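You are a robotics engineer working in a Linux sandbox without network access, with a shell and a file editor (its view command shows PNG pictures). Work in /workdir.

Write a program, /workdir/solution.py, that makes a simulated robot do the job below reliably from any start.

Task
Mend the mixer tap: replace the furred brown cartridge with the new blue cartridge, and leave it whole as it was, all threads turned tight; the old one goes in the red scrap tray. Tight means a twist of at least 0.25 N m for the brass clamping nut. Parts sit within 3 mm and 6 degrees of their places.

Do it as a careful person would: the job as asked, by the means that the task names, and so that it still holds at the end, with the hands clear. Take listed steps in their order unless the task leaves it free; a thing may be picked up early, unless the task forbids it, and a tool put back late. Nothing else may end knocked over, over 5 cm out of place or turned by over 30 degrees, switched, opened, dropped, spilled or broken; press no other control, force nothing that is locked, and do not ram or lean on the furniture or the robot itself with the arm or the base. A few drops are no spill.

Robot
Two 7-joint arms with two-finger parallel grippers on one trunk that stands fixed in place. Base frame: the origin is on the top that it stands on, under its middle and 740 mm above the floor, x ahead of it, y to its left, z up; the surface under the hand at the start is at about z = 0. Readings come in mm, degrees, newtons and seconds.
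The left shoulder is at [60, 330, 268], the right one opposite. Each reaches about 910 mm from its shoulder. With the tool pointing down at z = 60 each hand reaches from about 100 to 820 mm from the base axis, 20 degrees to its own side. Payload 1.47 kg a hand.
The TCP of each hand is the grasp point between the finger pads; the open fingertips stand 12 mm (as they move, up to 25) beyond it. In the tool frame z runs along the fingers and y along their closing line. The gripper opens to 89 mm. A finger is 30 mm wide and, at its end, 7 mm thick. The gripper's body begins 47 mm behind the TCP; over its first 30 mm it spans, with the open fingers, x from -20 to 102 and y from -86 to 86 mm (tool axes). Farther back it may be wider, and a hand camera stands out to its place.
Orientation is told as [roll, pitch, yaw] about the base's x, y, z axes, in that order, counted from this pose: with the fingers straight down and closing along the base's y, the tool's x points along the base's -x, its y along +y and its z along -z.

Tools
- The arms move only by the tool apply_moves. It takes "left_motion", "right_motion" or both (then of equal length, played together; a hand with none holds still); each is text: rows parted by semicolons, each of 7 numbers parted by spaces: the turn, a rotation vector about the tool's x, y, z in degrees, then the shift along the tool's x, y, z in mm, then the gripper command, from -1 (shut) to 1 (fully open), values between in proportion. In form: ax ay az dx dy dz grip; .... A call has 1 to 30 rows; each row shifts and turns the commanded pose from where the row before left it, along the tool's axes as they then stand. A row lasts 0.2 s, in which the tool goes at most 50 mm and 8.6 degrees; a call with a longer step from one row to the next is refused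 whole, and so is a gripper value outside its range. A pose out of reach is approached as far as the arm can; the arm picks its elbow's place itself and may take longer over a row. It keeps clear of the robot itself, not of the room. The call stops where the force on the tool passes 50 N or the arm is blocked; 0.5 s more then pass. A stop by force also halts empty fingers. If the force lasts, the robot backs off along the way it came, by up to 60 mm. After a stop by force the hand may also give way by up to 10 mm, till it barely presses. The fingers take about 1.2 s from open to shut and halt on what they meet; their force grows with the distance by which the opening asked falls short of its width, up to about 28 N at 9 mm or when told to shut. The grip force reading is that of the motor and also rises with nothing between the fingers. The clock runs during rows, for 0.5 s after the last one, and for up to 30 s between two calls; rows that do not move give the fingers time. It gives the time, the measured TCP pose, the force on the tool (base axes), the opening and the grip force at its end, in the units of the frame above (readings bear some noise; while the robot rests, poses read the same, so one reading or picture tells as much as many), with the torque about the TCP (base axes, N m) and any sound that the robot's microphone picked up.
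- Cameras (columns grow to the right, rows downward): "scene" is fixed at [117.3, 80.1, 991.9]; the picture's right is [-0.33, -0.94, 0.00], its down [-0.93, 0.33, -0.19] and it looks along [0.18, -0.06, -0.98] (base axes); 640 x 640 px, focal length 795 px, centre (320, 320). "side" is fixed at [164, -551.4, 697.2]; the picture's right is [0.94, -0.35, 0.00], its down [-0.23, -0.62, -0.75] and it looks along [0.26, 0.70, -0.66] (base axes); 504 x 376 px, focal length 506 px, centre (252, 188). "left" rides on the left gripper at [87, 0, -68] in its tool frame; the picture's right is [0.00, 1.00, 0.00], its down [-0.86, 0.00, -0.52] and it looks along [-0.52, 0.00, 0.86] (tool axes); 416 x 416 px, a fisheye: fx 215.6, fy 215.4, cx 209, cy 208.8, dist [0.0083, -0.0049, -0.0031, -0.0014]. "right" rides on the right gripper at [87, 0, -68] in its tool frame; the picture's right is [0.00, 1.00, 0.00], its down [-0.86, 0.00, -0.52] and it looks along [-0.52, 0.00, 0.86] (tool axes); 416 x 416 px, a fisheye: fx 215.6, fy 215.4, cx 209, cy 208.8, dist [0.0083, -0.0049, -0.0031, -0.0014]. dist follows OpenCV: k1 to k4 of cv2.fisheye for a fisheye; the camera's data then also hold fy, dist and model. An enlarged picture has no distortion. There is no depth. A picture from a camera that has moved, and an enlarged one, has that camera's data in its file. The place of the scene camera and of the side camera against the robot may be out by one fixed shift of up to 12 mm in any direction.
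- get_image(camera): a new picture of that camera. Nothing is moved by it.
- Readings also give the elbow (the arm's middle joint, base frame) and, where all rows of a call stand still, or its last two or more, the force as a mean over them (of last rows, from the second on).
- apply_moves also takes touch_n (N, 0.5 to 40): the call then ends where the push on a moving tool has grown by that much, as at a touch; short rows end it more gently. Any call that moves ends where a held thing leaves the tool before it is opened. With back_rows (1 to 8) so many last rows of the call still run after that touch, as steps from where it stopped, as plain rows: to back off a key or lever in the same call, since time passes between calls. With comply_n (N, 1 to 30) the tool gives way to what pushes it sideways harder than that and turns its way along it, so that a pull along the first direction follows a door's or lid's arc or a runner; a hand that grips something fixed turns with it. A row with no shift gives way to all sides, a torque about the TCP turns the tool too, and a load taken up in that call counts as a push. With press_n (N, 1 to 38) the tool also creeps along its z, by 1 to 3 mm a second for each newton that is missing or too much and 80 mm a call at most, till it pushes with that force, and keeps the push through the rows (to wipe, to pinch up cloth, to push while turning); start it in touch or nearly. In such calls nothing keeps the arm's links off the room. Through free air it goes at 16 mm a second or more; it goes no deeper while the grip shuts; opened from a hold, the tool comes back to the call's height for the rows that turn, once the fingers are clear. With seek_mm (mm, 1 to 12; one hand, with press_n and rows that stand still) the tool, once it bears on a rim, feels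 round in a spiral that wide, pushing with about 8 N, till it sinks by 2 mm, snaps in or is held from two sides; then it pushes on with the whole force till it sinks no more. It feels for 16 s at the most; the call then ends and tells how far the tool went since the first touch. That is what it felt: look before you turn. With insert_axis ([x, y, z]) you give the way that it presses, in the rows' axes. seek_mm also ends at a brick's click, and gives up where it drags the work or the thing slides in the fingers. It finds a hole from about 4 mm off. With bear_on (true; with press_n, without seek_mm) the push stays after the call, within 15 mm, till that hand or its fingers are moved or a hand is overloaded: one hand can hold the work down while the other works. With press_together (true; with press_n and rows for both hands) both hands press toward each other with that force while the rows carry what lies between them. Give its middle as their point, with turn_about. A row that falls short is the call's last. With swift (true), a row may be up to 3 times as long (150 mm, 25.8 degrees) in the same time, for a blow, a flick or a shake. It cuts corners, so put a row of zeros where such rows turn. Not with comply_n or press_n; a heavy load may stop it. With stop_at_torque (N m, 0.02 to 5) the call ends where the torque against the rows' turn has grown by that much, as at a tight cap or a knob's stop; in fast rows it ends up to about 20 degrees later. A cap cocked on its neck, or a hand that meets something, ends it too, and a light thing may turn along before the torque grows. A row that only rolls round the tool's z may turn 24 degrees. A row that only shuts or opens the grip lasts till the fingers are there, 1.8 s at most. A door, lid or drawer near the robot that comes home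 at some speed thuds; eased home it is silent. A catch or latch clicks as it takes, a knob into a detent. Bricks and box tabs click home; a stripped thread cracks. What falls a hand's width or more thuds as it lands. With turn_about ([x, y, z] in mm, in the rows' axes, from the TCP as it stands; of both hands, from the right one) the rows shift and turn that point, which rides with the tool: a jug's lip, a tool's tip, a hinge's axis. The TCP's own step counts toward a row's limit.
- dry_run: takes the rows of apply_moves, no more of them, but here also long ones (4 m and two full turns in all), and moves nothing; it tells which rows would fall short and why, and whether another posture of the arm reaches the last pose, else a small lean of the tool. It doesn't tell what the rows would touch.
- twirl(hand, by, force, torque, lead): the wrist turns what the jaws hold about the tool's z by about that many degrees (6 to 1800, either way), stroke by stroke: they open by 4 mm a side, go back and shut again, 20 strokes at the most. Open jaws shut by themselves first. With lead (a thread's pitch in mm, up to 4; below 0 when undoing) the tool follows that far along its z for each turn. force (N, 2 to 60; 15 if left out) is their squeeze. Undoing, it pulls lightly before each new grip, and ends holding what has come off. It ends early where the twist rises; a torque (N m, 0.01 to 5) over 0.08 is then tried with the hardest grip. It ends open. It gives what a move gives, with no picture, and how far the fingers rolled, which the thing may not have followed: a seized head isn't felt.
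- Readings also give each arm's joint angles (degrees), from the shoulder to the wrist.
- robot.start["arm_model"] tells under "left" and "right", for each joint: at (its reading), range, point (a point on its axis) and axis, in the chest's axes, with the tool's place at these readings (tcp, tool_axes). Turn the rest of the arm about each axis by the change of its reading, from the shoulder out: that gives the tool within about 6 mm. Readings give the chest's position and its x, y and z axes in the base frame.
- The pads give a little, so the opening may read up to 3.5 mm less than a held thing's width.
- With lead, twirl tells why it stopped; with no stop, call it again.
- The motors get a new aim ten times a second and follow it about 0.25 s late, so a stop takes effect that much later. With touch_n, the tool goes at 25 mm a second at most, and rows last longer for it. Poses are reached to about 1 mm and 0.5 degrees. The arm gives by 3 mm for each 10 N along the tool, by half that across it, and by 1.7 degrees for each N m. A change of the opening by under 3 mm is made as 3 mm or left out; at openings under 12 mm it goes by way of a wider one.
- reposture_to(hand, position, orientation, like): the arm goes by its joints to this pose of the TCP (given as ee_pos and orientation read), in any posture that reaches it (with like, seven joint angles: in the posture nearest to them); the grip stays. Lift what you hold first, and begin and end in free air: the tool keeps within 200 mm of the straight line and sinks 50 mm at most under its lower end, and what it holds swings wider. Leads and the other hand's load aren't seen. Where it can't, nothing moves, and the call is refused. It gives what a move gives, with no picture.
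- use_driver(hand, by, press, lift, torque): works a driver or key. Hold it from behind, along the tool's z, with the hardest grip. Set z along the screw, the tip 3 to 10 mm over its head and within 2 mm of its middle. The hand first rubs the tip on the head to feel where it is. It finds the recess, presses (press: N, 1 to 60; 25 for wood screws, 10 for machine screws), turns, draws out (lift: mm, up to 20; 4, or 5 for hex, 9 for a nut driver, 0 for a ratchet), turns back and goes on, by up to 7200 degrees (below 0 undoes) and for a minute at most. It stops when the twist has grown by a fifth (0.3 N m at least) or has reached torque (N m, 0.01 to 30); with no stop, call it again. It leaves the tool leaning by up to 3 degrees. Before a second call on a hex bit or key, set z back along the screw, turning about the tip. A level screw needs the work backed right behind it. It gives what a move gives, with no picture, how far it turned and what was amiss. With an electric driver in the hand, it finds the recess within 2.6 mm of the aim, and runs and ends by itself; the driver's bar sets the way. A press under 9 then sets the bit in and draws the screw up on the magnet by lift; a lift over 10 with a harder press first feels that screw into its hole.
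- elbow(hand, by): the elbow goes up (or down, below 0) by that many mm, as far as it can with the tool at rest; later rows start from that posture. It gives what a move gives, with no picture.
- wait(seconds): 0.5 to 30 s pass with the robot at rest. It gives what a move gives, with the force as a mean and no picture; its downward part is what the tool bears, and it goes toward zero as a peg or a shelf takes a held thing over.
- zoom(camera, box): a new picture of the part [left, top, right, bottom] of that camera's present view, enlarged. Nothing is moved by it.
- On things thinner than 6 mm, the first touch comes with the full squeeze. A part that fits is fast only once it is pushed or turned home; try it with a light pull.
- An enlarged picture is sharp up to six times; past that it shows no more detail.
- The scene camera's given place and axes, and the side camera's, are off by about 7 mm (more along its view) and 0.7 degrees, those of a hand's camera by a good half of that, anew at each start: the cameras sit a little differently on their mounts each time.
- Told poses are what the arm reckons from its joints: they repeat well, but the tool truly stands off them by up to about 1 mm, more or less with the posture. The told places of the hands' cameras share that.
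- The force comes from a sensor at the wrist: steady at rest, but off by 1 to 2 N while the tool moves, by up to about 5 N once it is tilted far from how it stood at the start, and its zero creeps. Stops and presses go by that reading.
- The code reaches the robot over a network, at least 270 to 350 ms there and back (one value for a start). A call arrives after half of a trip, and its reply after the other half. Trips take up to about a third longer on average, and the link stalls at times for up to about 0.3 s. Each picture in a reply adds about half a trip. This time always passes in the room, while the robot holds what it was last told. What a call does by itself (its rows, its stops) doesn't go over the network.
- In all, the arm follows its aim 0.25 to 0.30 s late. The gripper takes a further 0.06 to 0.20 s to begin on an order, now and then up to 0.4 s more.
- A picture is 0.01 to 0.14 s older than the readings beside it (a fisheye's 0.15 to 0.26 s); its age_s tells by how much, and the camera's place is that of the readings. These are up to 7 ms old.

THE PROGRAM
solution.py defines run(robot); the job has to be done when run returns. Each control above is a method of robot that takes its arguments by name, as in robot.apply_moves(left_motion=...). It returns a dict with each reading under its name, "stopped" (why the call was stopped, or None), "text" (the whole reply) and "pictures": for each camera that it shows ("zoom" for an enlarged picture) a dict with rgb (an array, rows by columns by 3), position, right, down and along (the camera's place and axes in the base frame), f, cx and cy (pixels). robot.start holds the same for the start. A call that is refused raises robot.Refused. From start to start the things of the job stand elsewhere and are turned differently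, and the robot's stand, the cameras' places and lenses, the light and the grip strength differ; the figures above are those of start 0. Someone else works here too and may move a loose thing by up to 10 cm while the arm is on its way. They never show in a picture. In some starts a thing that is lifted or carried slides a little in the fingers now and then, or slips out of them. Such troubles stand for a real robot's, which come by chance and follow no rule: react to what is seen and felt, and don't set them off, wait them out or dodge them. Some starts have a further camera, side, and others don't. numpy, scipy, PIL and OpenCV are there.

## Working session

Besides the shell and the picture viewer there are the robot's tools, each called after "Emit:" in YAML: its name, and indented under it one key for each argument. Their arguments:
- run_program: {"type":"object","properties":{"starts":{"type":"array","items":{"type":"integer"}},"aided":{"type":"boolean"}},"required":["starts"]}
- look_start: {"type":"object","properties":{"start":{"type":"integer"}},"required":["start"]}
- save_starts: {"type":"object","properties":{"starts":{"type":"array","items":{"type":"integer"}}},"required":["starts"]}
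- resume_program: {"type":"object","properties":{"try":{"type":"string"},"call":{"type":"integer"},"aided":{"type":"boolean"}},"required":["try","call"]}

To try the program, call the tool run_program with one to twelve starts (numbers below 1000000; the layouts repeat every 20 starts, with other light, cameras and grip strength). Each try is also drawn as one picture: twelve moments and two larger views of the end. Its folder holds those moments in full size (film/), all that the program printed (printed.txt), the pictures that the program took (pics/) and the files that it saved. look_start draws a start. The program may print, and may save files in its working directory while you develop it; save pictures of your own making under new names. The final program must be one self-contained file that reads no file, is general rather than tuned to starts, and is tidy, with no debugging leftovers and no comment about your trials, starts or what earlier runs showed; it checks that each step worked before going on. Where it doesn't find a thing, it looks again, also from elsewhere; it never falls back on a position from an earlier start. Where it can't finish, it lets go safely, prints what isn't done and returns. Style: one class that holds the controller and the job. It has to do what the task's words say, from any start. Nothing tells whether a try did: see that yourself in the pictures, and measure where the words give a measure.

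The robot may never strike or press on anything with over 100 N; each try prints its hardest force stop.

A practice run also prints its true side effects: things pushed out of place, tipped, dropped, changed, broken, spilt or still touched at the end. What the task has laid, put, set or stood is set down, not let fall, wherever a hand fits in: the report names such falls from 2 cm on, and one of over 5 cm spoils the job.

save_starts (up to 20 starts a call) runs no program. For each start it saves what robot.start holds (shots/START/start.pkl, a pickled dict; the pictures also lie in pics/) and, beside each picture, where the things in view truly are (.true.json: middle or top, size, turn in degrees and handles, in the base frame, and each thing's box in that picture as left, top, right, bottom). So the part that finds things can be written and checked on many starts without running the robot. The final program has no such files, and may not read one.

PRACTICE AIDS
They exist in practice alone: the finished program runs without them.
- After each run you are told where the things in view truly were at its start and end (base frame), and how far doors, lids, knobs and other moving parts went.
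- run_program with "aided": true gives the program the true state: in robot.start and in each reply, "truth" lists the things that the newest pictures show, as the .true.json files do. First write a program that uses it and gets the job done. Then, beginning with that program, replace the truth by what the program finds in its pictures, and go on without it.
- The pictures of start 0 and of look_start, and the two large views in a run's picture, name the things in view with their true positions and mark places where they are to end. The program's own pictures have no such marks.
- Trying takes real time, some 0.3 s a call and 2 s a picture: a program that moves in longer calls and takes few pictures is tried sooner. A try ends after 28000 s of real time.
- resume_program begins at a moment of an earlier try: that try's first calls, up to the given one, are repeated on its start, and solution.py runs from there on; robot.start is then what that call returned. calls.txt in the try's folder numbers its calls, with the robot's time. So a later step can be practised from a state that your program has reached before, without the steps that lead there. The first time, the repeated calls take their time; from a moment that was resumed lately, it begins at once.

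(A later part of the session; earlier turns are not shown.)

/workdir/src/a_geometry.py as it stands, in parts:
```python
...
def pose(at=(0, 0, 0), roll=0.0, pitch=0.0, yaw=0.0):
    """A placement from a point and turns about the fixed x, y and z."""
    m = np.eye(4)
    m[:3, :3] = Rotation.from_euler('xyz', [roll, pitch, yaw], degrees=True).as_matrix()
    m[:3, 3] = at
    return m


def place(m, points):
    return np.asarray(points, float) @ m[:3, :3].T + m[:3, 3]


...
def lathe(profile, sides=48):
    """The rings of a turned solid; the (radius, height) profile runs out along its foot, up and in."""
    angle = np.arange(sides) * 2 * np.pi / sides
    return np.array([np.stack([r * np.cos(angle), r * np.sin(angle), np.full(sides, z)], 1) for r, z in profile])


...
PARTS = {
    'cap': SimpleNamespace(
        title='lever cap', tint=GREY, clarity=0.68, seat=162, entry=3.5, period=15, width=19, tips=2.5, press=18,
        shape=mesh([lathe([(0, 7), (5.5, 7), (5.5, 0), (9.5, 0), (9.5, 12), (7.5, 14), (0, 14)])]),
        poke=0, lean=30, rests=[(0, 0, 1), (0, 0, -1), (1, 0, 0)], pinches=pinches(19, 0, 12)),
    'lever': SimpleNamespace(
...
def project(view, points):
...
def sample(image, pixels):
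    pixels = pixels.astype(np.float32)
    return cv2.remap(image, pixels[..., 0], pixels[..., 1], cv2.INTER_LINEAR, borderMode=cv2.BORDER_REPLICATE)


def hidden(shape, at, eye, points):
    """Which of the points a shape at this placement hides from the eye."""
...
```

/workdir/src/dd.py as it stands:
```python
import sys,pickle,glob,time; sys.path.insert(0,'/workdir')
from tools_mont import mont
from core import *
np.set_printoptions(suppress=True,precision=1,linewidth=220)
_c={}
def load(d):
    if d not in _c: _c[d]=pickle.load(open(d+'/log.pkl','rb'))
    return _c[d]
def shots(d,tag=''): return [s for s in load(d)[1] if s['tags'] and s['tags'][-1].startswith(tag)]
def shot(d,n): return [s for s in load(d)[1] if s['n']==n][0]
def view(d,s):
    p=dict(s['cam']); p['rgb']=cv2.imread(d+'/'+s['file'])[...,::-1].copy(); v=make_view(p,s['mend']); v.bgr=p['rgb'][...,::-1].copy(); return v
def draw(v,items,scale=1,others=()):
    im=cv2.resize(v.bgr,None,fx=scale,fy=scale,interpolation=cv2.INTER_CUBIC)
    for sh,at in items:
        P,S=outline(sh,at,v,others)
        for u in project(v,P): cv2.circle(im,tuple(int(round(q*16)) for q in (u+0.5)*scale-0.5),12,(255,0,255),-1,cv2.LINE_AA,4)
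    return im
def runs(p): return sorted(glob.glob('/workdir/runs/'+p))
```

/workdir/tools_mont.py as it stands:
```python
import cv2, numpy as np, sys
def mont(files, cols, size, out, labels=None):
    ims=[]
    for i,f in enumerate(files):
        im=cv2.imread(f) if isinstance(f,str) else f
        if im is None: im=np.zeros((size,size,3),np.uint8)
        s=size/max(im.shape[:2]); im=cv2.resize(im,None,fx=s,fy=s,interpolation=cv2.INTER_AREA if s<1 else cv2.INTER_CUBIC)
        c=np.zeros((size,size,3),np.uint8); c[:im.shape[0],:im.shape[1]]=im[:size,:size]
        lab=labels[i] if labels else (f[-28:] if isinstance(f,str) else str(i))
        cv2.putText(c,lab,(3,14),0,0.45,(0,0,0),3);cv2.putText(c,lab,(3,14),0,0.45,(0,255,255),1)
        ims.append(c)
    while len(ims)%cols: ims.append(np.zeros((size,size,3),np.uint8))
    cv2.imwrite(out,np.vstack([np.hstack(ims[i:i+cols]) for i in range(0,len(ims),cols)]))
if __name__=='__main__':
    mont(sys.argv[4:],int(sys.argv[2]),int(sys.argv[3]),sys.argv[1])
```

```bash
cd /workdir/src; cat > o3.py <<'E'
from dd import *
import collections
res=collections.defaultdict(list)
for d in runs('020_*')+runs('019_*'):
    for s in shots(d,'examine-new'):
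        name='new'; tr=s['truth'].get(name)
        if tr is None or s['n']-tr['n']>0: continue
        v=view(d,s); p=PARTS[name]
        if tr['tilt']>5: continue
        at=pose(tr['centre'],yaw=tr['yaw']-90)@pose(-p.shape.middle)
        P=place(at,lathe([(15.1,8),(15.1,18),(15.1,28),(13,35.1)],24).reshape(-1,3)); P=P[~hidden(p.shape,at,v.at[:3,3],P)]
        px=project(v,P)
        if not (np.all(px>0) and np.all(px<v.size)): continue
        T=sample(v.tint,px[None])[0]
        res[name,d[-7:]].append((*np.percentile(T[:,0],[10,50,90]),*np.percentile(T[:,1],[10,50,90])))
np.set_printoptions(precision=2)
for k in sorted(res): a=np.array(res[k]); print(k,len(a),a.mean(0))
E
python o3.py; cd ..; sed -n '/^  92/,/^ 230/p' runs/020_start3/log.txt | cut -c1-220; grep -n -B3 -A3 "met something" runs/020_start3/log.txt | cut -c1-220 | head -40
```

```text
('new', '_start0') 2 [-0.44 -0.23 -0.07 -0.05  0.32  0.48]
('new', '_start1') 2 [-0.41 -0.29 -0.08 -0.01  0.29  0.44]
('new', '_start2') 2 [-0.5  -0.32 -0.13  0.06  0.38  0.51]
('new', '_start3') 2 [-0.44 -0.31 -0.09  0.07  0.35  0.44]
('new', '_start4') 4 [-0.44 -0.18  0.04 -0.06  0.29  0.48]
('new', '_start5') 4 [-0.53 -0.33 -0.12  0.14  0.39  0.54]
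('new', '_start6') 1 [-0.4  -0.1   0.01 -0.02  0.14  0.43]
('new', '_start7') 4 [-0.45 -0.25 -0.1   0.09  0.33  0.52]
('new', '_start8') 2 [-0.53 -0.35 -0.11  0.05  0.37  0.49]
('new', '_start9') 2 [-0.43 -0.21 -0.01  0.01  0.32  0.46]
('new', 'start10') 2 [-0.48 -0.34 -0.15  0.17  0.43  0.58]
('new', 'start11') 2 [-0.46 -0.34 -0.13  0.08  0.33  0.45]
('new', 'start13') 2 [-0.47 -0.25 -0.04  0.03  0.3   0.48]
('new', 'start19') 6 [-0.51 -0.25 -0.08  0.01  0.31  0.53]
  92  == DROPPED cap [349.0, -86.0, 17.0] 180
  92    take_off cap t 147.7
 100      examine cap spot [315.  -59.5] w 0.43 at [347.9 -88.2  18. ] tilt 172 | ERR [-1.1 -2.2  1. ] yaw 0 truetilt 180 age 0 (1.0s)
 100      search cap t 160.7
 102      . {} [361.8, 40.8, 267.0] [-0.2, 0.2, 94.0] F [-0.2, 0.1, -0.2] Tz -0.02 gap 88.4  ['left hand out of reach, approached as far as the arm can: row 22 (row 22: joint 6, 7 at its end (1 is at the shoulder); short
 103      . {} [360.9, 41.0, 266.9] [-0.2, 0.2, 93.5] F [0.0, 0.0, 0.3] Tz -0.01 gap 88.4  ['left hand out of reach, approached as far as the arm can: row 1 (row 1: joint 6, 7 at its end (1 is at the shoulder); short by 
 128        examine cap spot [716.  12.] w 0.00 NONE true [349.0, -86.0, 17.0] 180 (0.3s)
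 152        examine cap spot [ 488. -142.] w 0.00 NONE true [349.0, -86.0, 17.0] 180 (0.3s)
 176        examine cap spot [758.  32.] w 0.00 NONE true [349.0, -86.0, 17.0] 180 (0.3s)
 223        examine cap spot [12. 10.] w 0.57 at [-15.   30.6  45.9] tilt 86 | ERR [-364.   116.6   28.9] yaw 0 truetilt 180 age 0 (1.3s)
 223      !! choose_grip cap LookupError("the hand can't get at the lever cap")
 223    !! take_off cap LookupError("the hand can't get at the lever cap")
 223    take_off cap t 204.0
 247      examine cap spot [-15.   30.6] w 0.00 NONE true [349.0, -86.0, 17.0] 180 (0.3s)
 247      search cap t 204.0
 248      . {} [112.1, 58.3, 164.7] [-0.4, 0.1, 27.4] F [-0.2, 0.2, -0.1] Tz -0.02 gap 88.4  ['left hand out of reach, approached as far as the arm can: row 1 (row 1: joint 6, 7 at its end (1 is at the shoulder); short b
 273        examine cap spot [ 12. 364.] w 0.00 NONE true [349.0, -86.0, 17.0] 180 (0.3s)
 297        examine cap spot [ 384. -230.] w 0.00 NONE true [349.0, -86.0, 17.0] 180 (0.3s)
 343        examine cap spot [-4. 44.] w 0.61 at [35.9 25.  12.2] tilt 93 | ERR [-313.1  111.    -4.8] yaw 0 truetilt 180 age 0 (1.4s)
 343      !! choose_grip cap LookupError("the hand can't get at the lever cap")
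 343    !! take_off cap LookupError("the hand can't get at the lever cap")
 343    take_off cap t 247.3
 367      examine cap spot [35.9 25. ] w 0.00 NONE true [349.0, -86.0, 17.0] 180 (0.3s)
 367      search cap t 247.3
 369      . {} [102.7, 89.2, 209.5] [-0.4, 0.0, 26.7] F [0.1, 0.6, -0.2] Tz 0.0 gap 88.4  ['left hand out of reach, approached as far as the arm can: row 2 (row 2: joint 6, 7 at its end (1 is at the shoulder); short by 3
 394        examine cap spot [ 60. 490.] w 0.00 NONE true [349.0, -86.0, 17.0] 180 (0.3s)
 407        examine cap spot [220. 104.] w 0.52 at [222.4  90.6  39.4] tilt 90 | ERR [-126.6  176.6   22.4] yaw 0 truetilt 180 age 0 (1.1s)
 407      !! choose_grip cap LookupError("the hand can't get at the lever cap")
 407    !! take_off cap LookupError("the hand can't get at the lever cap")
 407    take_off cap t 290.5
 412      examine cap spot [222.4  90.6] w 0.18 at [241.3 108.3  49.3] tilt 76 | ERR [-107.7  194.3   32.3] yaw 0 truetilt 180 age 0 (1.1s)
 412      search cap t 298.2
 414      . {} [300.9, 106.1, 264.5] [-0.2, 0.1, 81.1] F [-0.2, 0.3, -0.3] Tz -0.01 gap 88.4  ['left hand out of reach, approached as far as the arm can: row 9 (row 9: joint 6, 7 at its end (1 is at the shoulder); short 
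 439        examine cap spot [628. -12.] w 0.00 NONE true [349.0, -86.0, 17.0] 180 (0.3s)
 463        examine cap spot [664.  22.] w 0.00 NONE true [349.0, -86.0, 17.0] 180 (0.3s)
 470        examine cap spot [308. 200.] w 0.00 NONE true [349.0, -86.0, 17.0] 180 (0.7s)
 494        examine cap spot [726. 112.] w 0.00 NONE true [349.0, -86.0, 17.0] 180 (0.3s)
 496      . {} [299.9, -6.0, 310.2] [-0.4, 0.3, 90.2] F [-0.2, 0.1, -0.5] Tz -0.01 gap 88.4  ['left hand out of reach, approached as far as the arm can: row 7 (row 7: joint 6, 7 at its end (1 is at the shoulder); short b
 521        examine cap spot [ 618. -124.] w 0.00 NONE true [349.0, -86.0, 17.0] 180 (0.3s)
 545        examine cap spot [758. 180.] w 0.00 NONE true [349.0, -86.0, 17.0] 180 (0.3s)
 569        examine cap spot [-36. -20.] w 0.00 NONE true [349.0, -86.0, 17.0] 180 (0.3s)
 582        examine cap spot [484.  20.] w 0.24 at [504.1  16.9   9.6] tilt 92 | ERR [155.1 102.9  -7.4] yaw 0 truetilt 180 age 0 (1.0s)
 584      . {} [370.3, 289.7, 288.4] [0.8, 0.4, 118.9] F [0.1, 0.2, -0.5] Tz -0.01 gap 88.4  ['left hand out of reach, approached as far as the arm can: row 10 (row 10: joint 6, 7 at its end (1 is at the shoulder); short
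 594        examine cap spot [220. 132.] w 0.21 at [236.2  92.1  30.3] tilt 80 | ERR [-112.8  178.1   13.3] yaw 0 truetilt 180 age 0 (1.1s)
 608        . {} [564.6, 532.2, 129.9] [-1.0, 3.0, -180.0] F [-0.9, 0.4, 0.2] Tz -0.03 gap 88.4 the force on the tool passed its limit a 
 608        !! examine cap LookupError('the hand met something on its way')
 608      !! search cap LookupError('the hand met something on its way')
 608    !! take_off cap LookupError('the hand met something on its way')
 608    take_off cap t 400.5
 608      search cap t 400.5
 610      . {} [538.1, 476.2, 159.1] [-0.6, 2.3, 156.8] F [0.4, 0.2, -0.5] Tz -0.01 gap 88.4  ['left hand out of reach, approached as far as the arm can: row 4 (row 4: joint 6, 7 at its end (1 is at the shoulder); short 
 635        examine cap spot [608. 694.] w 0.00 NONE true [349.0, -86.0, 17.0] 180 (0.3s)
 659        examine cap spot [630. 734.] w 0.00 NONE true [349.0, -86.0, 17.0] 180 (0.3s)
 683        examine cap spot [584. 734.] w 0.00 NONE true [349.0, -86.0, 17.0] 180 (0.3s)
 707        examine cap spot [654. 694.] w 0.00 NONE true [349.0, -86.0, 17.0] 180 (0.3s)
 708      . {} [322.1, -5.1, 314.6] [-0.5, 0.0, 97.2] F [0.2, 0.0, -0.7] Tz -0.01 gap 88.4  ['left hand out of reach, approached as far as the arm can: row 15 (row 15: joint 6, 7 at its end (1 is at the shoulder); short 
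 733        examine cap spot [758. 238.] w 0.00 NONE true [349.0, -86.0, 17.0] 180 (0.3s)
 757        examine cap spot [662. -80.] w 0.00 NONE true [349.0, -86.0, 17.0] 180 (0.3s)
 770        . {} [523.2, -18.0, 123.3] [-0.1, 3.9, 178.0] F [-35.7, 11.0, 11.8] Tz 0.82 gap 89.1  ['left hand out of reach, approached as far as the arm can: row 10 (row 10: joint 6 at its end (1 is at the shoulder); sho
 771        examine cap spot [524.  -6.] w 0.00 NONE true [349.0, -86.0, 17.0] 180 (0.7s)
 791        examine cap spot [506.  48.] w 0.29 at [478.4  86.1  14.2] tilt 75 | ERR [129.4 172.1  -2.8] yaw 0 truetilt 180 age 0 (1.1s)
 792      . {} [350.0, 302.3, 292.5] [0.1, 0.0, 118.6] F [0.6, 0.0, -0.2] Tz -0.01 gap 88.4  ['left hand out of reach, approached as far as the arm can: row 14 (row 14: joint 6, 7 at its end (1 is at the shoulder); short
 807        examine cap spot [560. 534.] w 0.00 NONE true [349.0, -86.0, 17.0] 180 (0.6s)
 822        examine cap spot [538. 574.] w 0.00 NONE true [349.0, -86.0, 17.0] 180 (0.7s)
 835        . {} [564.5, 526.0, 105.9] [1.3, 3.2, -175.3] F [0.4, 0.4, 0.2] Tz -0.01 gap 88.4 the force on the tool passed its limit a 
 835        !! examine cap LookupError('the hand met something on its way')
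 835      !! search cap LookupError('the hand met something on its way')
 835    !! take_off cap LookupError('the hand met something on its way')
 835    take_off cap t 503.0
 835      search cap t 503.0
 837      . {} [528.9, 455.7, 163.9] [0.3, 1.5, 153.8] F [0.1, -0.2, -0.1] Tz 0.0 gap 88.4  ['left hand out of reach, approached as far as the arm can: row 4 (row 4: joint 6, 7 at its end (1 is at the shoulder); short by
 862        examine cap spot [598. 690.] w 0.00 NONE true [349.0, -86.0, 17.0] 180 (0.2s)
 886        examine cap spot [608. 738.] w 0.00 NONE true [349.0, -86.0, 17.0] 180 (0.2s)
 910        examine cap spot [642. 700.] w 0.00 NONE true [349.0, -86.0, 17.0] 180 (0.2s)
 917        examine cap spot [320. 194.] w 0.00 NONE true [349.0, -86.0, 17.0] 180 (0.6s)
 919      . {} [304.7, 1.8, 306.0] [0.2, 0.3, 90.2] F [0.2, 0.0, -0.4] Tz 0.0 gap 88.4  ['left hand out of reach, approached as far as the arm can: row 7 (row 7: joint 6, 7 at its end (1 is at the shoulder); short by 34.
 944        examine cap spot [ 614. -114.] w 0.00 NONE true [349.0, -86.0, 17.0] 180 (0.2s)
 968        examine cap spot [758. 184.] w 0.00 NONE true [349.0, -86.0, 17.0] 180 (0.2s)
 992        examine cap spot [-36. -20.] w 0.00 NONE true [349.0, -86.0, 17.0] 180 (0.2s)
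1016        examine cap spot [758. 126.] w 0.00 NONE true [349.0, -86.0, 17.0] 180 (0.2s)
1017      . {} [306.7, 96.2, 313.2] [0.1, 0.6, 90.2] F [0.3, -0.1, -0.7] Tz 0.0 gap 88.4  ['left hand out of reach, approached as far as the arm can: row 3 (row 3: joint 6, 7 at its end (1 is at the shoulder); short by 1
1025        . {} [548.2, 148.4, 217.1] [0.0, 0.1, 134.5] F [-2.1, 0.9, 1.4] Tz 0.11 gap 88.8  ['left hand out of reach, approached as far as the arm can: row 7 (row 7: joint 6, 7 at its end (1 is at the shoulder); short 
1050        examine cap spot [616.  88.] w 0.29 at [603.   81.9  17.1] tilt 88 | ERR [254.  167.9   0.1] yaw 0 truetilt 180 age 0 (1.3s)
1064        . {} [537.2, 31.7, 145.4] [-3.2, 3.9, 167.0] F [-3.0, -0.8, 4.1] Tz -0.07 gap 88.8 the force on the tool passed its limit a 
1064        !! examine cap LookupError('the hand met something on its way')
1064      !! search cap LookupError('the hand met something on its way')
1064    !! take_off cap LookupError('the hand met something on its way')
1064    take_off cap t 598.0
1064      search cap t 598.0
1065      . {} [481.7, 61.3, 209.2] [-0.6, 3.1, 111.1] F [0.5, -0.1, -0.9] Tz -0.01 gap 88.4  ['left hand out of reach, approached as far as the arm can: row 8 (row 8: joint 6, 7 at its end (1 is at the shoulder); short 
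1075        examine cap spot [232.  38.] w 0.46 at [268.4  72.3  29.8] tilt 74 | ERR [-80.6 158.3  12.8] yaw 0 truetilt 180 age 0 (1.1s)
1075      !! choose_grip cap LookupError("the hand can't get at the lever cap")
1075    !! take_off cap LookupError("the hand can't get at the lever cap")
1077    . {} [248.7, 77.6, 215.1] [-0.2, 0.1, 62.8] F [0.6, 0.1, -0.7] Tz 0.0 gap 88.4  ['left hand out of reach, approached as far as the arm can: row 19 (row 19: joint 6, 7 at its end (1 is at the shoulder); short by 2
1078      measure_tap  w 0.44 [253.   82.3   0.1] yaw -179.8 | true [231.0, 85.0, 52.0] -90.0 (0.1s)
1078    find_on_tap lever w 0.58 rel [ -0.   -0.2 138.7] at [225.2  82.5 154.6] tilt 1 | ERR [-0.8 -2.5  2.6] yaw 0 truetilt 0 age 0 (0.5s)
1084    choose_grip lever plain True width 41.5 stance [253.3  82.8 167.2   0.8  -0.1 150.4] (0.1s)
1086  . {'touch_n': 5} [252.7, 83.1, 167.5] [0.5, 0.1, 150.4] F [0.4, 0.0, -0.5] Tz 0.0 gap 58.4  
1088  . {} [253.4, 83.9, 176.4] [0.7, -0.3, 150.6] F [0.6, 2.9, -3.0] Tz -0.01 gap 41.6  ['heard: pop']
1088    set_down lever t 632.9
1095      landing lever [369.2 -30.   69.7  60.   75.  150.5] (0.1s)
1099      measure_grasp lever True w 0.53 rel [  1.    0.8 -32.6] tilt 0.3 yaw 28 at [350.  -44.  141.3] tilt 82 | ERR [ 1.  -2.  -0.7] yaw 0 truetilt 82 age 0 (0.6s)
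1100      landing lever [369.6 -26.1  72.1  60.   75.  150.4] (0.0s)
1103    . {'touch_n': 3} [369.7, -26.4, 75.2] [61.1, 75.1, 151.1] F [1.3, -0.5, 0.5] Tz -0.09 gap 41.6 the force on the tool changed by as much 
1105  == INVERT lever [370.0, -58.0, 26.0] 0
1114    examine lever spot [349.9 -40.3] w 0.56 at [370.3 -60.2  25.5] tilt 0 | ERR [ 0.3 -2.2 -0.5] yaw -1 truetilt 0 age 0 (3.4s)
1115    choose_grip lever plain True width 41.5 stance [395.7 -71.7  38.4   0.    0.  -24.3] (0.0s)
1118  . {'touch_n': 5} [395.5, -71.7, 37.9] [-0.1, -0.1, -24.2] F [0.4, -0.3, -0.6] Tz 0.0 gap 57.8  
1120    set_down lever t 681.3
1121      landing lever [328.4 -61.   40.1   0.   -5.  -24.2] (0.0s)
1124      measure_grasp lever True w 0.65 rel [ -1.4  -1.2 -27.5] tilt 1.4 yaw 178 at [302.5 -50.1 121.5] tilt 4 | ERR [-0.5 -0.1  1.5] yaw -2 truetilt 5 age 0 (0.6s)
1125      landing lever [329.6 -61.2  38.9   0.   -5.  -24.2] (0.0s)
1128    . {'touch_n': 3} [330.6, -61.4, 40.0] [0.2, -5.1, -24.2] F [0.8, -0.1, -0.8] Tz -0.02 gap 41.6 the force on the tool changed by as much 
1130  == INVERT lever [306.0, -49.0, 26.0] 0
1137    examine lever spot [305.1 -50.2] w 0.56 at [305.6 -51.7  25.5] tilt 0 | ERR [-0.4 -2.7 -0.5] yaw -1 truetilt 0 age 0 (3.4s)
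1138    choose_grip lever plain True width 41.5 stance [330.9 -63.6  38.4   0.    0.  -25.1] (0.0s)
1141  . {'touch_n': 5} [330.5, -63.3, 38.2] [-0.1, 0.1, -25.1] F [0.6, -0.3, -0.2] Tz 0.0 gap 57.8  
1143  == FETCHED lever
1149  == DROPPED lever [359.0, -53.0, 26.0] 0
1149    take_off lever t 730.4
1159      examine lever spot [333.  -50.4] w 0.59 at [357.2 -55.9  25.5] tilt 0 | ERR [-1.8 -2.9 -0.5] yaw 0 truetilt 0 age 0 (3.1s)
1160      choose_grip lever plain True width 41.5 stance [330.3 -48.3  38.4   0.    0.  164.1] (0.0s)
1163    . {'touch_n': 5} [329.9, -48.3, 37.6] [0.1, -0.2, 164.4] F [0.7, 0.0, -0.6] Tz -0.01 gap 58.1  
1165      set_down lever t 761.2
1166        landing lever [276.1 -50.   38.4   0.   -0.  180. ] (0.0s)
1169        measure_grasp lever True w 0.68 rel [ -2.5   0.2 -26.2] tilt 1.0 yaw -179 at [306.1 -49.5 123.2] tilt 1 | ERR [-0.9 -1.5  2.2] yaw -0 truetilt 0 age 0 (0.6s)
1170        landing lever [274.9 -50.3  37.7   0.   -5.  180. ] (0.0s)
1173      . {'touch_n': 3} [274.3, -50.5, 39.3] [-0.2, -4.8, 179.7] F [0.9, 0.1, 0.0] Tz 0.0 gap 41.6 the force on the tool changed by as much 
1175  == PARKED lever [302.0, -48.0, 26.0] 0
1176  END t 776.0 cpu 51
73- 584      . {} [370.3, 289.7, 288.4] [0.8, 0.4, 118.9] F [0.1, 0.2, -0.5] Tz -0.01 gap 88.4  ['left hand out of reach, approached as far as the arm can: row 10 (row 10: joint 6, 7 at its end (1 is at the shoulder); sh
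74- 594        examine cap spot [220. 132.] w 0.21 at [236.2  92.1  30.3] tilt 80 | ERR [-112.8  178.1   13.3] yaw 0 truetilt 180 age 0 (1.1s)
75- 608        . {} [564.6, 532.2, 129.9] [-1.0, 3.0, -180.0] F [-0.9, 0.4, 0.2] Tz -0.03 gap 88.4 the force on the tool passed its limit a 
76: 608        !! examine cap LookupError('the hand met something on its way')
77: 608      !! search cap LookupError('the hand met something on its way')
78: 608    !! take_off cap LookupError('the hand met something on its way')
79- 608    take_off cap t 400.5
80- 608      search cap t 400.5
81- 610      . {} [538.1, 476.2, 159.1] [-0.6, 2.3, 156.8] F [0.4, 0.2, -0.5] Tz -0.01 gap 88.4  ['left hand out of reach, approached as far as the arm can: row 4 (row 4: joint 6, 7 at its end (1 is at the shoulder); sho
--
93- 807        examine cap spot [560. 534.] w 0.00 NONE true [349.0, -86.0, 17.0] 180 (0.6s)
94- 822        examine cap spot [538. 574.] w 0.00 NONE true [349.0, -86.0, 17.0] 180 (0.7s)
95- 835        . {} [564.5, 526.0, 105.9] [1.3, 3.2, -175.3] F [0.4, 0.4, 0.2] Tz -0.01 gap 88.4 the force on the tool passed its limit a 
96: 835        !! examine cap LookupError('the hand met something on its way')
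97: 835      !! search cap LookupError('the hand met something on its way')
98: 835    !! take_off cap LookupError('the hand met something on its way')
99- 835    take_off cap t 503.0
100- 835      search cap t 503.0
101- 837      . {} [528.9, 455.7, 163.9] [0.3, 1.5, 153.8] F [0.1, -0.2, -0.1] Tz 0.0 gap 88.4  ['left hand out of reach, approached as far as the arm can: row 4 (row 4: joint 6, 7 at its end (1 is at the shoulder); shor
--
112-1025        . {} [548.2, 148.4, 217.1] [0.0, 0.1, 134.5] F [-2.1, 0.9, 1.4] Tz 0.11 gap 88.8  ['left hand out of reach, approached as far as the arm can: row 7 (row 7: joint 6, 7 at its end (1 is at the shoulder); sh
113-1050        examine cap spot [616.  88.] w 0.29 at [603.   81.9  17.1] tilt 88 | ERR [254.  167.9   0.1] yaw 0 truetilt 180 age 0 (1.3s)
114-1064        . {} [537.2, 31.7, 145.4] [-3.2, 3.9, 167.0] F [-3.0, -0.8, 4.1] Tz -0.07 gap 88.8 the force on the tool passed its limit a 
115:1064        !! examine cap LookupError('the hand met something on its way')
116:1064      !! search cap LookupError('the hand met something on its way')
117:1064    !! take_off cap LookupError('the hand met something on its way')
118-1064    take_off cap t 598.0
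119-1064      search cap t 598.0
120-1065      . {} [481.7, 61.3, 209.2] [-0.6, 3.1, 111.1] F [0.5, -0.1, -0.9] Tz -0.01 gap 88.4  ['left hand out of reach, approached as far as the arm can: row 8 (row 8: joint 6, 7 at its end (1 is at the shoulder); sh
```

```bash
cd /workdir; head -24 runs/020_start3/log.txt | cut -c1-220; grep -h "calibrate" runs/020_*/log.txt; cd src; cat > o4.py <<'E'
from dd import *
d=runs('020_start3')[0]; calls,_=load(d)
for n,name,k,r,tags in calls[:104]:
    if name in('apply_moves','reposture_to'): print(n,tags[-1:] ,r['left_ee_pos'],r['left_orientation'][2],r['left_joint angles'])
print(calls[101][3]['text'])
E
python o4.py | cut -c1-400 | tail -62
```

```text
   4    spot_tap  w 0.63 [258.6  84.6   0. ] yaw 179.9 | true [231.0, 85.0, 52.0] -90.0 (3.2s)
  14    calibrate  [-0.2 -3.5 -5.8] [254.5  83.6   0.1] yaw 179.9 | true [231.0, 85.0, 52.0] -90.0 (0.8s)
  20    survey  ('tray', array([125. , -67.4,  10. ]), [119.0, -68.0, 22.0]) (0.4s)
  20    search new t 38.5
  29      examine new spot [ 242. -102.] w 0.74 at [ 244.9 -107.    49. ] tilt 0 | ERR [-0.1 -1.   0. ] yaw -1 truetilt 0 age 0 (2.8s)
  32      measure_tap  w 0.62 [253.9  83.4   0.1] yaw 179.4 | true [231.0, 85.0, 52.0] -90.0 (0.1s)
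  32    find_on_tap cap w 0.70 rel [ -0.4  -0.4 161.9] at [254.3  83.8 169. ] tilt 0 | ERR [-0.7 -1.2  0. ] yaw 0 truetilt 0 age 0 (0.3s)
  33    choose_grip cap plain True width 19 stance [254.3  83.8 190.2  -0.1   0.   -0.6] (0.0s)
  36  . {'touch_n': 5} [254.4, 83.3, 190.5] [0.1, -0.2, -0.7] F [0.0, 0.0, 0.2] Tz 0.0 gap 34.6  
  38  . {} [253.8, 83.4, 200.8] [0.1, 0.3, -0.7] F [-0.1, 0.3, -0.2] Tz 0.0 gap 18.8  ['heard: pop']
  38    set_down cap t 68.4
  39      landing cap [304.  -50.   38.2   0.    0.   -0.7] (0.0s)
  43      measure_grasp cap True w 0.75 rel [ -0.2  -1.  -28.1] tilt 0.6 yaw -180 at [304.1 -50.5 112.4] tilt 1 | ERR [-0.9 -1.5  0.4] yaw 0 truetilt 0 age 0 (0.3s)
  44      landing cap [304.3 -49.1  38.2   0.    0.   -0.7] (0.0s)
  47    . {'touch_n': 3} [304.9, -49.0, 38.0] [-0.1, 0.1, -0.7] F [-0.2, 0.3, 0.4] Tz 0.0 gap 18.8 the force on the tool changed by as much 
  49  == INVERT cap [306.0, -48.0, 17.0] 0
  56    examine cap spot [304.6 -50. ] w 0.64 at [305.5 -49.9  17. ] tilt 0 | ERR [-0.5 -1.9  0. ] yaw 0 truetilt 0 age 0 (1.1s)
  57    choose_grip cap plain True width 19 stance [305.5 -49.9  38.2   0.    0.   -4.7] (0.0s)
  60  . {'touch_n': 5} [305.5, -50.1, 37.4] [-0.1, 0.0, -4.5] F [-0.1, 0.1, 0.2] Tz 0.0 gap 35.3  
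  62    set_down cap t 102.0
  63      landing cap [304.  -50.   38.2   0.    0.   -4.6] (0.0s)
  66      measure_grasp cap True w 0.72 rel [ -1.2  -0.8 -27.2] tilt 0.3 yaw -180 at [302.5 -50.7 113.1] tilt 0 | ERR [-1.5 -1.7  0.1] yaw 0 truetilt 0 age 0 (0.2s)
  67      landing cap [305.3 -49.3  37.2   0.    0.   -4.6] (0.0s)
  70    . {'touch_n': 3} [305.5, -49.2, 37.3] [-0.1, 0.0, -4.5] F [-0.5, 0.3, 0.8] Tz 0.0 gap 18.8 the force on the tool changed by as much 
  14    calibrate  [ 0.5 -1.  -0.6] [306.1 134.6   0. ] yaw -180.0 | true [281.0, 135.0, 52.0] -90.0 (0.8s)
  14    calibrate  [-0.2  1.6 -2. ] [304.6 135.2  -0.1] yaw 179.6 | true [281.0, 135.0, 52.0] -90.0 (0.8s)
  14    calibrate  [ 0.6 -1.6 -1.1] [304.5 134.7   0.2] yaw -179.6 | true [281.0, 135.0, 52.0] -90.0 (0.8s)
  14    calibrate  [-1.1 -3.  -4. ] [305.2 134.7  -0.1] yaw 179.8 | true [281.0, 135.0, 52.0] -90.0 (0.8s)
  14    calibrate  [ 3.7  1.5 -5. ] [305.4 135.1   0. ] yaw -179.4 | true [281.0, 135.0, 52.0] -90.0 (0.8s)
  14    calibrate  [2.8 3.  2.6] [303.6 135.    1.3] yaw -179.6 | true [281.0, 135.0, 52.0] -90.0 (0.9s)
  15    calibrate  [-0.8 -5.3 -2. ] [305.  184.9   0.1] yaw 179.9 | true [281.0, 185.0, 52.0] -90.0 (0.8s)
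  14    calibrate  [-0.2 -3.5 -5.8] [254.5  83.6   0.1] yaw 179.9 | true [231.0, 85.0, 52.0] -90.0 (0.8s)
  14    calibrate  [ 7.4  1.4 -7.1] [305.2 134.7  -0.1] yaw 179.8 | true [281.0, 135.0, 52.0] -90.0 (0.8s)
  14    calibrate  [1.2 5.4 0.5] [304.7 135.6   0.1] yaw 179.8 | true [281.0, 135.0, 52.0] -90.0 (0.8s)
    job.get_ready(); job.spot_tap(); job.calibrate(); job.survey(); job.find('new')
  15    calibrate  [ 5.2 -2.8  0.2] [304.7 185.7   0.1] yaw -179.6 | true [281.0, 185.0, 52.0] -90.0 (0.8s)
  14    calibrate  [ 1.4 -2.  -0.9] [305.5 135.2   0. ] yaw -179.1 | true [281.0, 135.0, 52.0] -90.0 (0.8s)
42 ['set_down-cap'] [304.4, -49.5, 133.5] -0.7 [77.4, 4.0, -20.4, 129.3, 2.1, 46.9, -125.1]
45 ['set_down-cap'] [304.6, -48.7, 122.9] -0.7 [77.1, 5.1, -20.2, 130.0, 2.7, 45.2, -125.6]
46 ['set_down-cap'] [304.8, -48.8, 58.5] -0.7 [79.0, 13.7, -21.7, 132.4, 9.0, 35.1, -130.2]
47 ['set_down-cap'] [304.9, -49.0, 38.0] -0.7 [77.7, 16.7, -20.1, 132.6, 10.9, 32.0, -131.6]
48 ['set_down-cap'] [304.9, -49.0, 37.9] -0.7 [77.7, 16.7, -20.1, 132.6, 11.0, 32.0, -131.6]
49 ['set_down-cap'] [304.9, -48.9, 73.2] -0.7 [78.3, 11.5, -21.2, 132.0, 6.8, 37.3, -128.5]
51 ['examine-cap'] [304.5, -48.9, 120.6] -0.7 [78.4, 5.5, -21.3, 130.0, 2.5, 45.0, -125.3]
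52 ['examine-cap'] [304.3, -50.6, 120.0] 15.0 [78.6, 5.8, -21.5, 129.6, 2.7, 45.2, -109.7]
55 ['examine-cap'] [305.3, -50.1, 116.7] 90.1 [79.7, 6.2, -22.7, 129.8, 3.3, 44.5, -35.2]
58 [] [305.3, -50.2, 108.9] -4.6 [75.7, 6.9, -18.8, 130.4, 3.4, 42.9, -129.9]
59 [] [306.1, -49.5, 72.8] -4.6 [74.6, 11.6, -17.5, 131.7, 5.8, 37.3, -131.8]
60 [] [305.5, -50.1, 37.4] -4.5 [76.9, 16.9, -19.2, 132.3, 10.5, 32.0, -135.1]
61 [] [305.5, -50.2, 37.6] -4.5 [76.9, 16.9, -19.2, 132.3, 10.5, 32.0, -135.1]
62 [] [305.3, -49.9, 47.8] -4.6 [77.1, 15.3, -19.6, 132.3, 9.3, 33.5, -134.2]
64 ['set_down-cap'] [305.8, -49.8, 124.3] -4.5 [77.2, 5.2, -20.3, 129.6, 2.6, 45.4, -129.4]
65 ['set_down-cap'] [303.8, -50.0, 133.3] -4.6 [77.3, 4.1, -20.1, 129.2, 2.0, 46.9, -128.8]
68 ['set_down-cap'] [305.2, -49.0, 121.7] -4.6 [77.0, 5.4, -20.0, 129.7, 2.2, 45.3, -129.0]
69 ['set_down-cap'] [305.4, -49.4, 56.9] -4.5 [78.1, 14.0, -20.6, 132.1, 8.0, 35.1, -133.1]
70 ['set_down-cap'] [305.5, -49.2, 37.3] -4.5 [76.5, 16.8, -18.9, 132.5, 10.3, 31.8, -135.0]
71 ['set_down-cap'] [305.5, -49.1, 37.2] -4.5 [76.5, 16.8, -18.9, 132.5, 10.3, 31.8, -135.0]
72 ['set_down-cap'] [305.4, -49.2, 72.1] -4.5 [77.0, 11.6, -19.9, 132.0, 6.6, 37.1, -132.3]
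74 ['examine-cap'] [305.4, -49.7, 119.9] -4.5 [76.9, 5.6, -20.0, 130.0, 2.8, 44.7, -129.5]
75 ['examine-cap'] [304.3, -50.8, 119.9] 15.1 [77.3, 5.6, -20.1, 129.9, 2.7, 44.8, -109.6]
76 ['examine-cap'] [304.2, -50.7, 119.8] 15.0 [77.3, 5.6, -20.1, 129.9, 2.7, 44.8, -109.7]
79 ['examine-cap'] [304.8, -49.9, 117.5] 90.1 [78.3, 6.1, -21.3, 129.8, 3.1, 44.7, -35.0]
82 [] [305.4, -50.2, 107.1] -4.6 [74.6, 7.1, -17.6, 130.5, 3.2, 42.7, -129.8]
83 [] [305.1, -49.5, 73.3] -4.3 [73.7, 11.3, -16.5, 131.9, 5.3, 37.3, -131.0]
84 [] [304.4, -49.6, 38.0] -4.4 [75.8, 16.6, -18.1, 132.4, 9.5, 32.2, -134.0]
85 [] [304.4, -49.8, 38.0] -4.4 [75.8, 16.6, -18.1, 132.4, 9.5, 32.1, -134.0]
86 [] [304.5, -49.8, 48.4] -4.3 [76.0, 15.1, -18.4, 132.3, 8.5, 33.6, -133.3]
88 [] [304.7, -49.7, 125.2] -4.4 [76.0, 5.0, -18.9, 129.5, 2.2, 45.8, -128.8]
89 [] [304.5, -50.0, 124.8] 134.7 [141.6, 14.3, -79.4, 134.6, 176.6, -4.2, -154.6]
90 [] [305.2, -49.8, 121.9] 135.2 [140.2, 15.0, -77.9, 134.6, 176.6, -3.9, -153.7]
91 [] [305.1, -49.8, 121.8] 135.2 [140.2, 14.9, -77.9, 134.6, 176.6, -3.9, -153.7]
94 ['examine-cap'] [314.9, -59.2, 117.2] 135.1 [50.0, 34.7, 10.4, 87.7, 173.2, -58.0, -162.8]
97 ['examine-cap'] [315.0, -59.8, 146.2] 135.1 [46.3, 33.3, 16.1, 85.8, 170.2, -62.0, -160.5]
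98 ['examine-cap'] [349.2, -88.6, 145.8] -89.9 [42.9, 44.9, 24.3, 68.9, 161.9, -70.0, -22.8]
99 ['examine-cap'] [349.2, -88.2, 117.8] -89.9 [39.8, 47.1, 29.7, 72.0, 156.7, -66.9, -19.2]
101 ['search-cap'] [348.8, -87.8, 132.6] -89.9 [39.6, 46.2, 30.2, 71.1, 157.0, -68.6, -19.5]
102 ['search-cap'] [361.8, 40.8, 267.0] 94.0 [-6.1, 55.4, 97.9, 92.9, 124.9, -94.7, -175.2]
103 ['search-cap'] [360.9, 41.0, 266.9] 93.5 [-6.3, 55.4, 98.1, 93.2, 124.9, -94.7, -175.5]
t: 167.8
left_ee_pos: [361.8, 40.8, 267.0]
left_orientation: [-0.2, 0.2, 94.0]
left_force: [-0.2, 0.1, -0.2]
left_ft_torque: [-0.03, -0.03, -0.02]
left_finger_gap: 88.4
left_finger_force: 0.2
left_joint angles: [-6.1, 55.4, 97.9, 92.9, 124.9, -94.7, -175.2]
left_elbow: [301.0, 303.9, 439.8]
left hand out of reach, approached as far as the arm can: row 22 (row 22: joint 6, 7 at its end (1 is at the shoulder); short by 4.0 mm and 4.0 degrees)
right_ee_pos: [250.0, -419.4, 420.4]
right_orientation: [0.0, 0.0, 0.0]
right_force: [0.0, -0.3, 0.1]
right_ft_torque: [0.04, 0.0, 0.01]
right_finger_gap: 88.8
right_finger_force: 0.0
right_joint angles: [47.1, -62.1, -25.6, 119.6, -25.5, 117.5, -157.9]
right_elbow: [-84.9, -519.1, 446.9]
left joints allow a turn about the tool's z of: [0.0, -360.0]
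chest position: [-0.1, -0.1, 267.7]
chest axes: [[1.0, 0.0, 0.0], [0.0, 1.0, 0.0], [0.0, 0.0, 1.0]]
```

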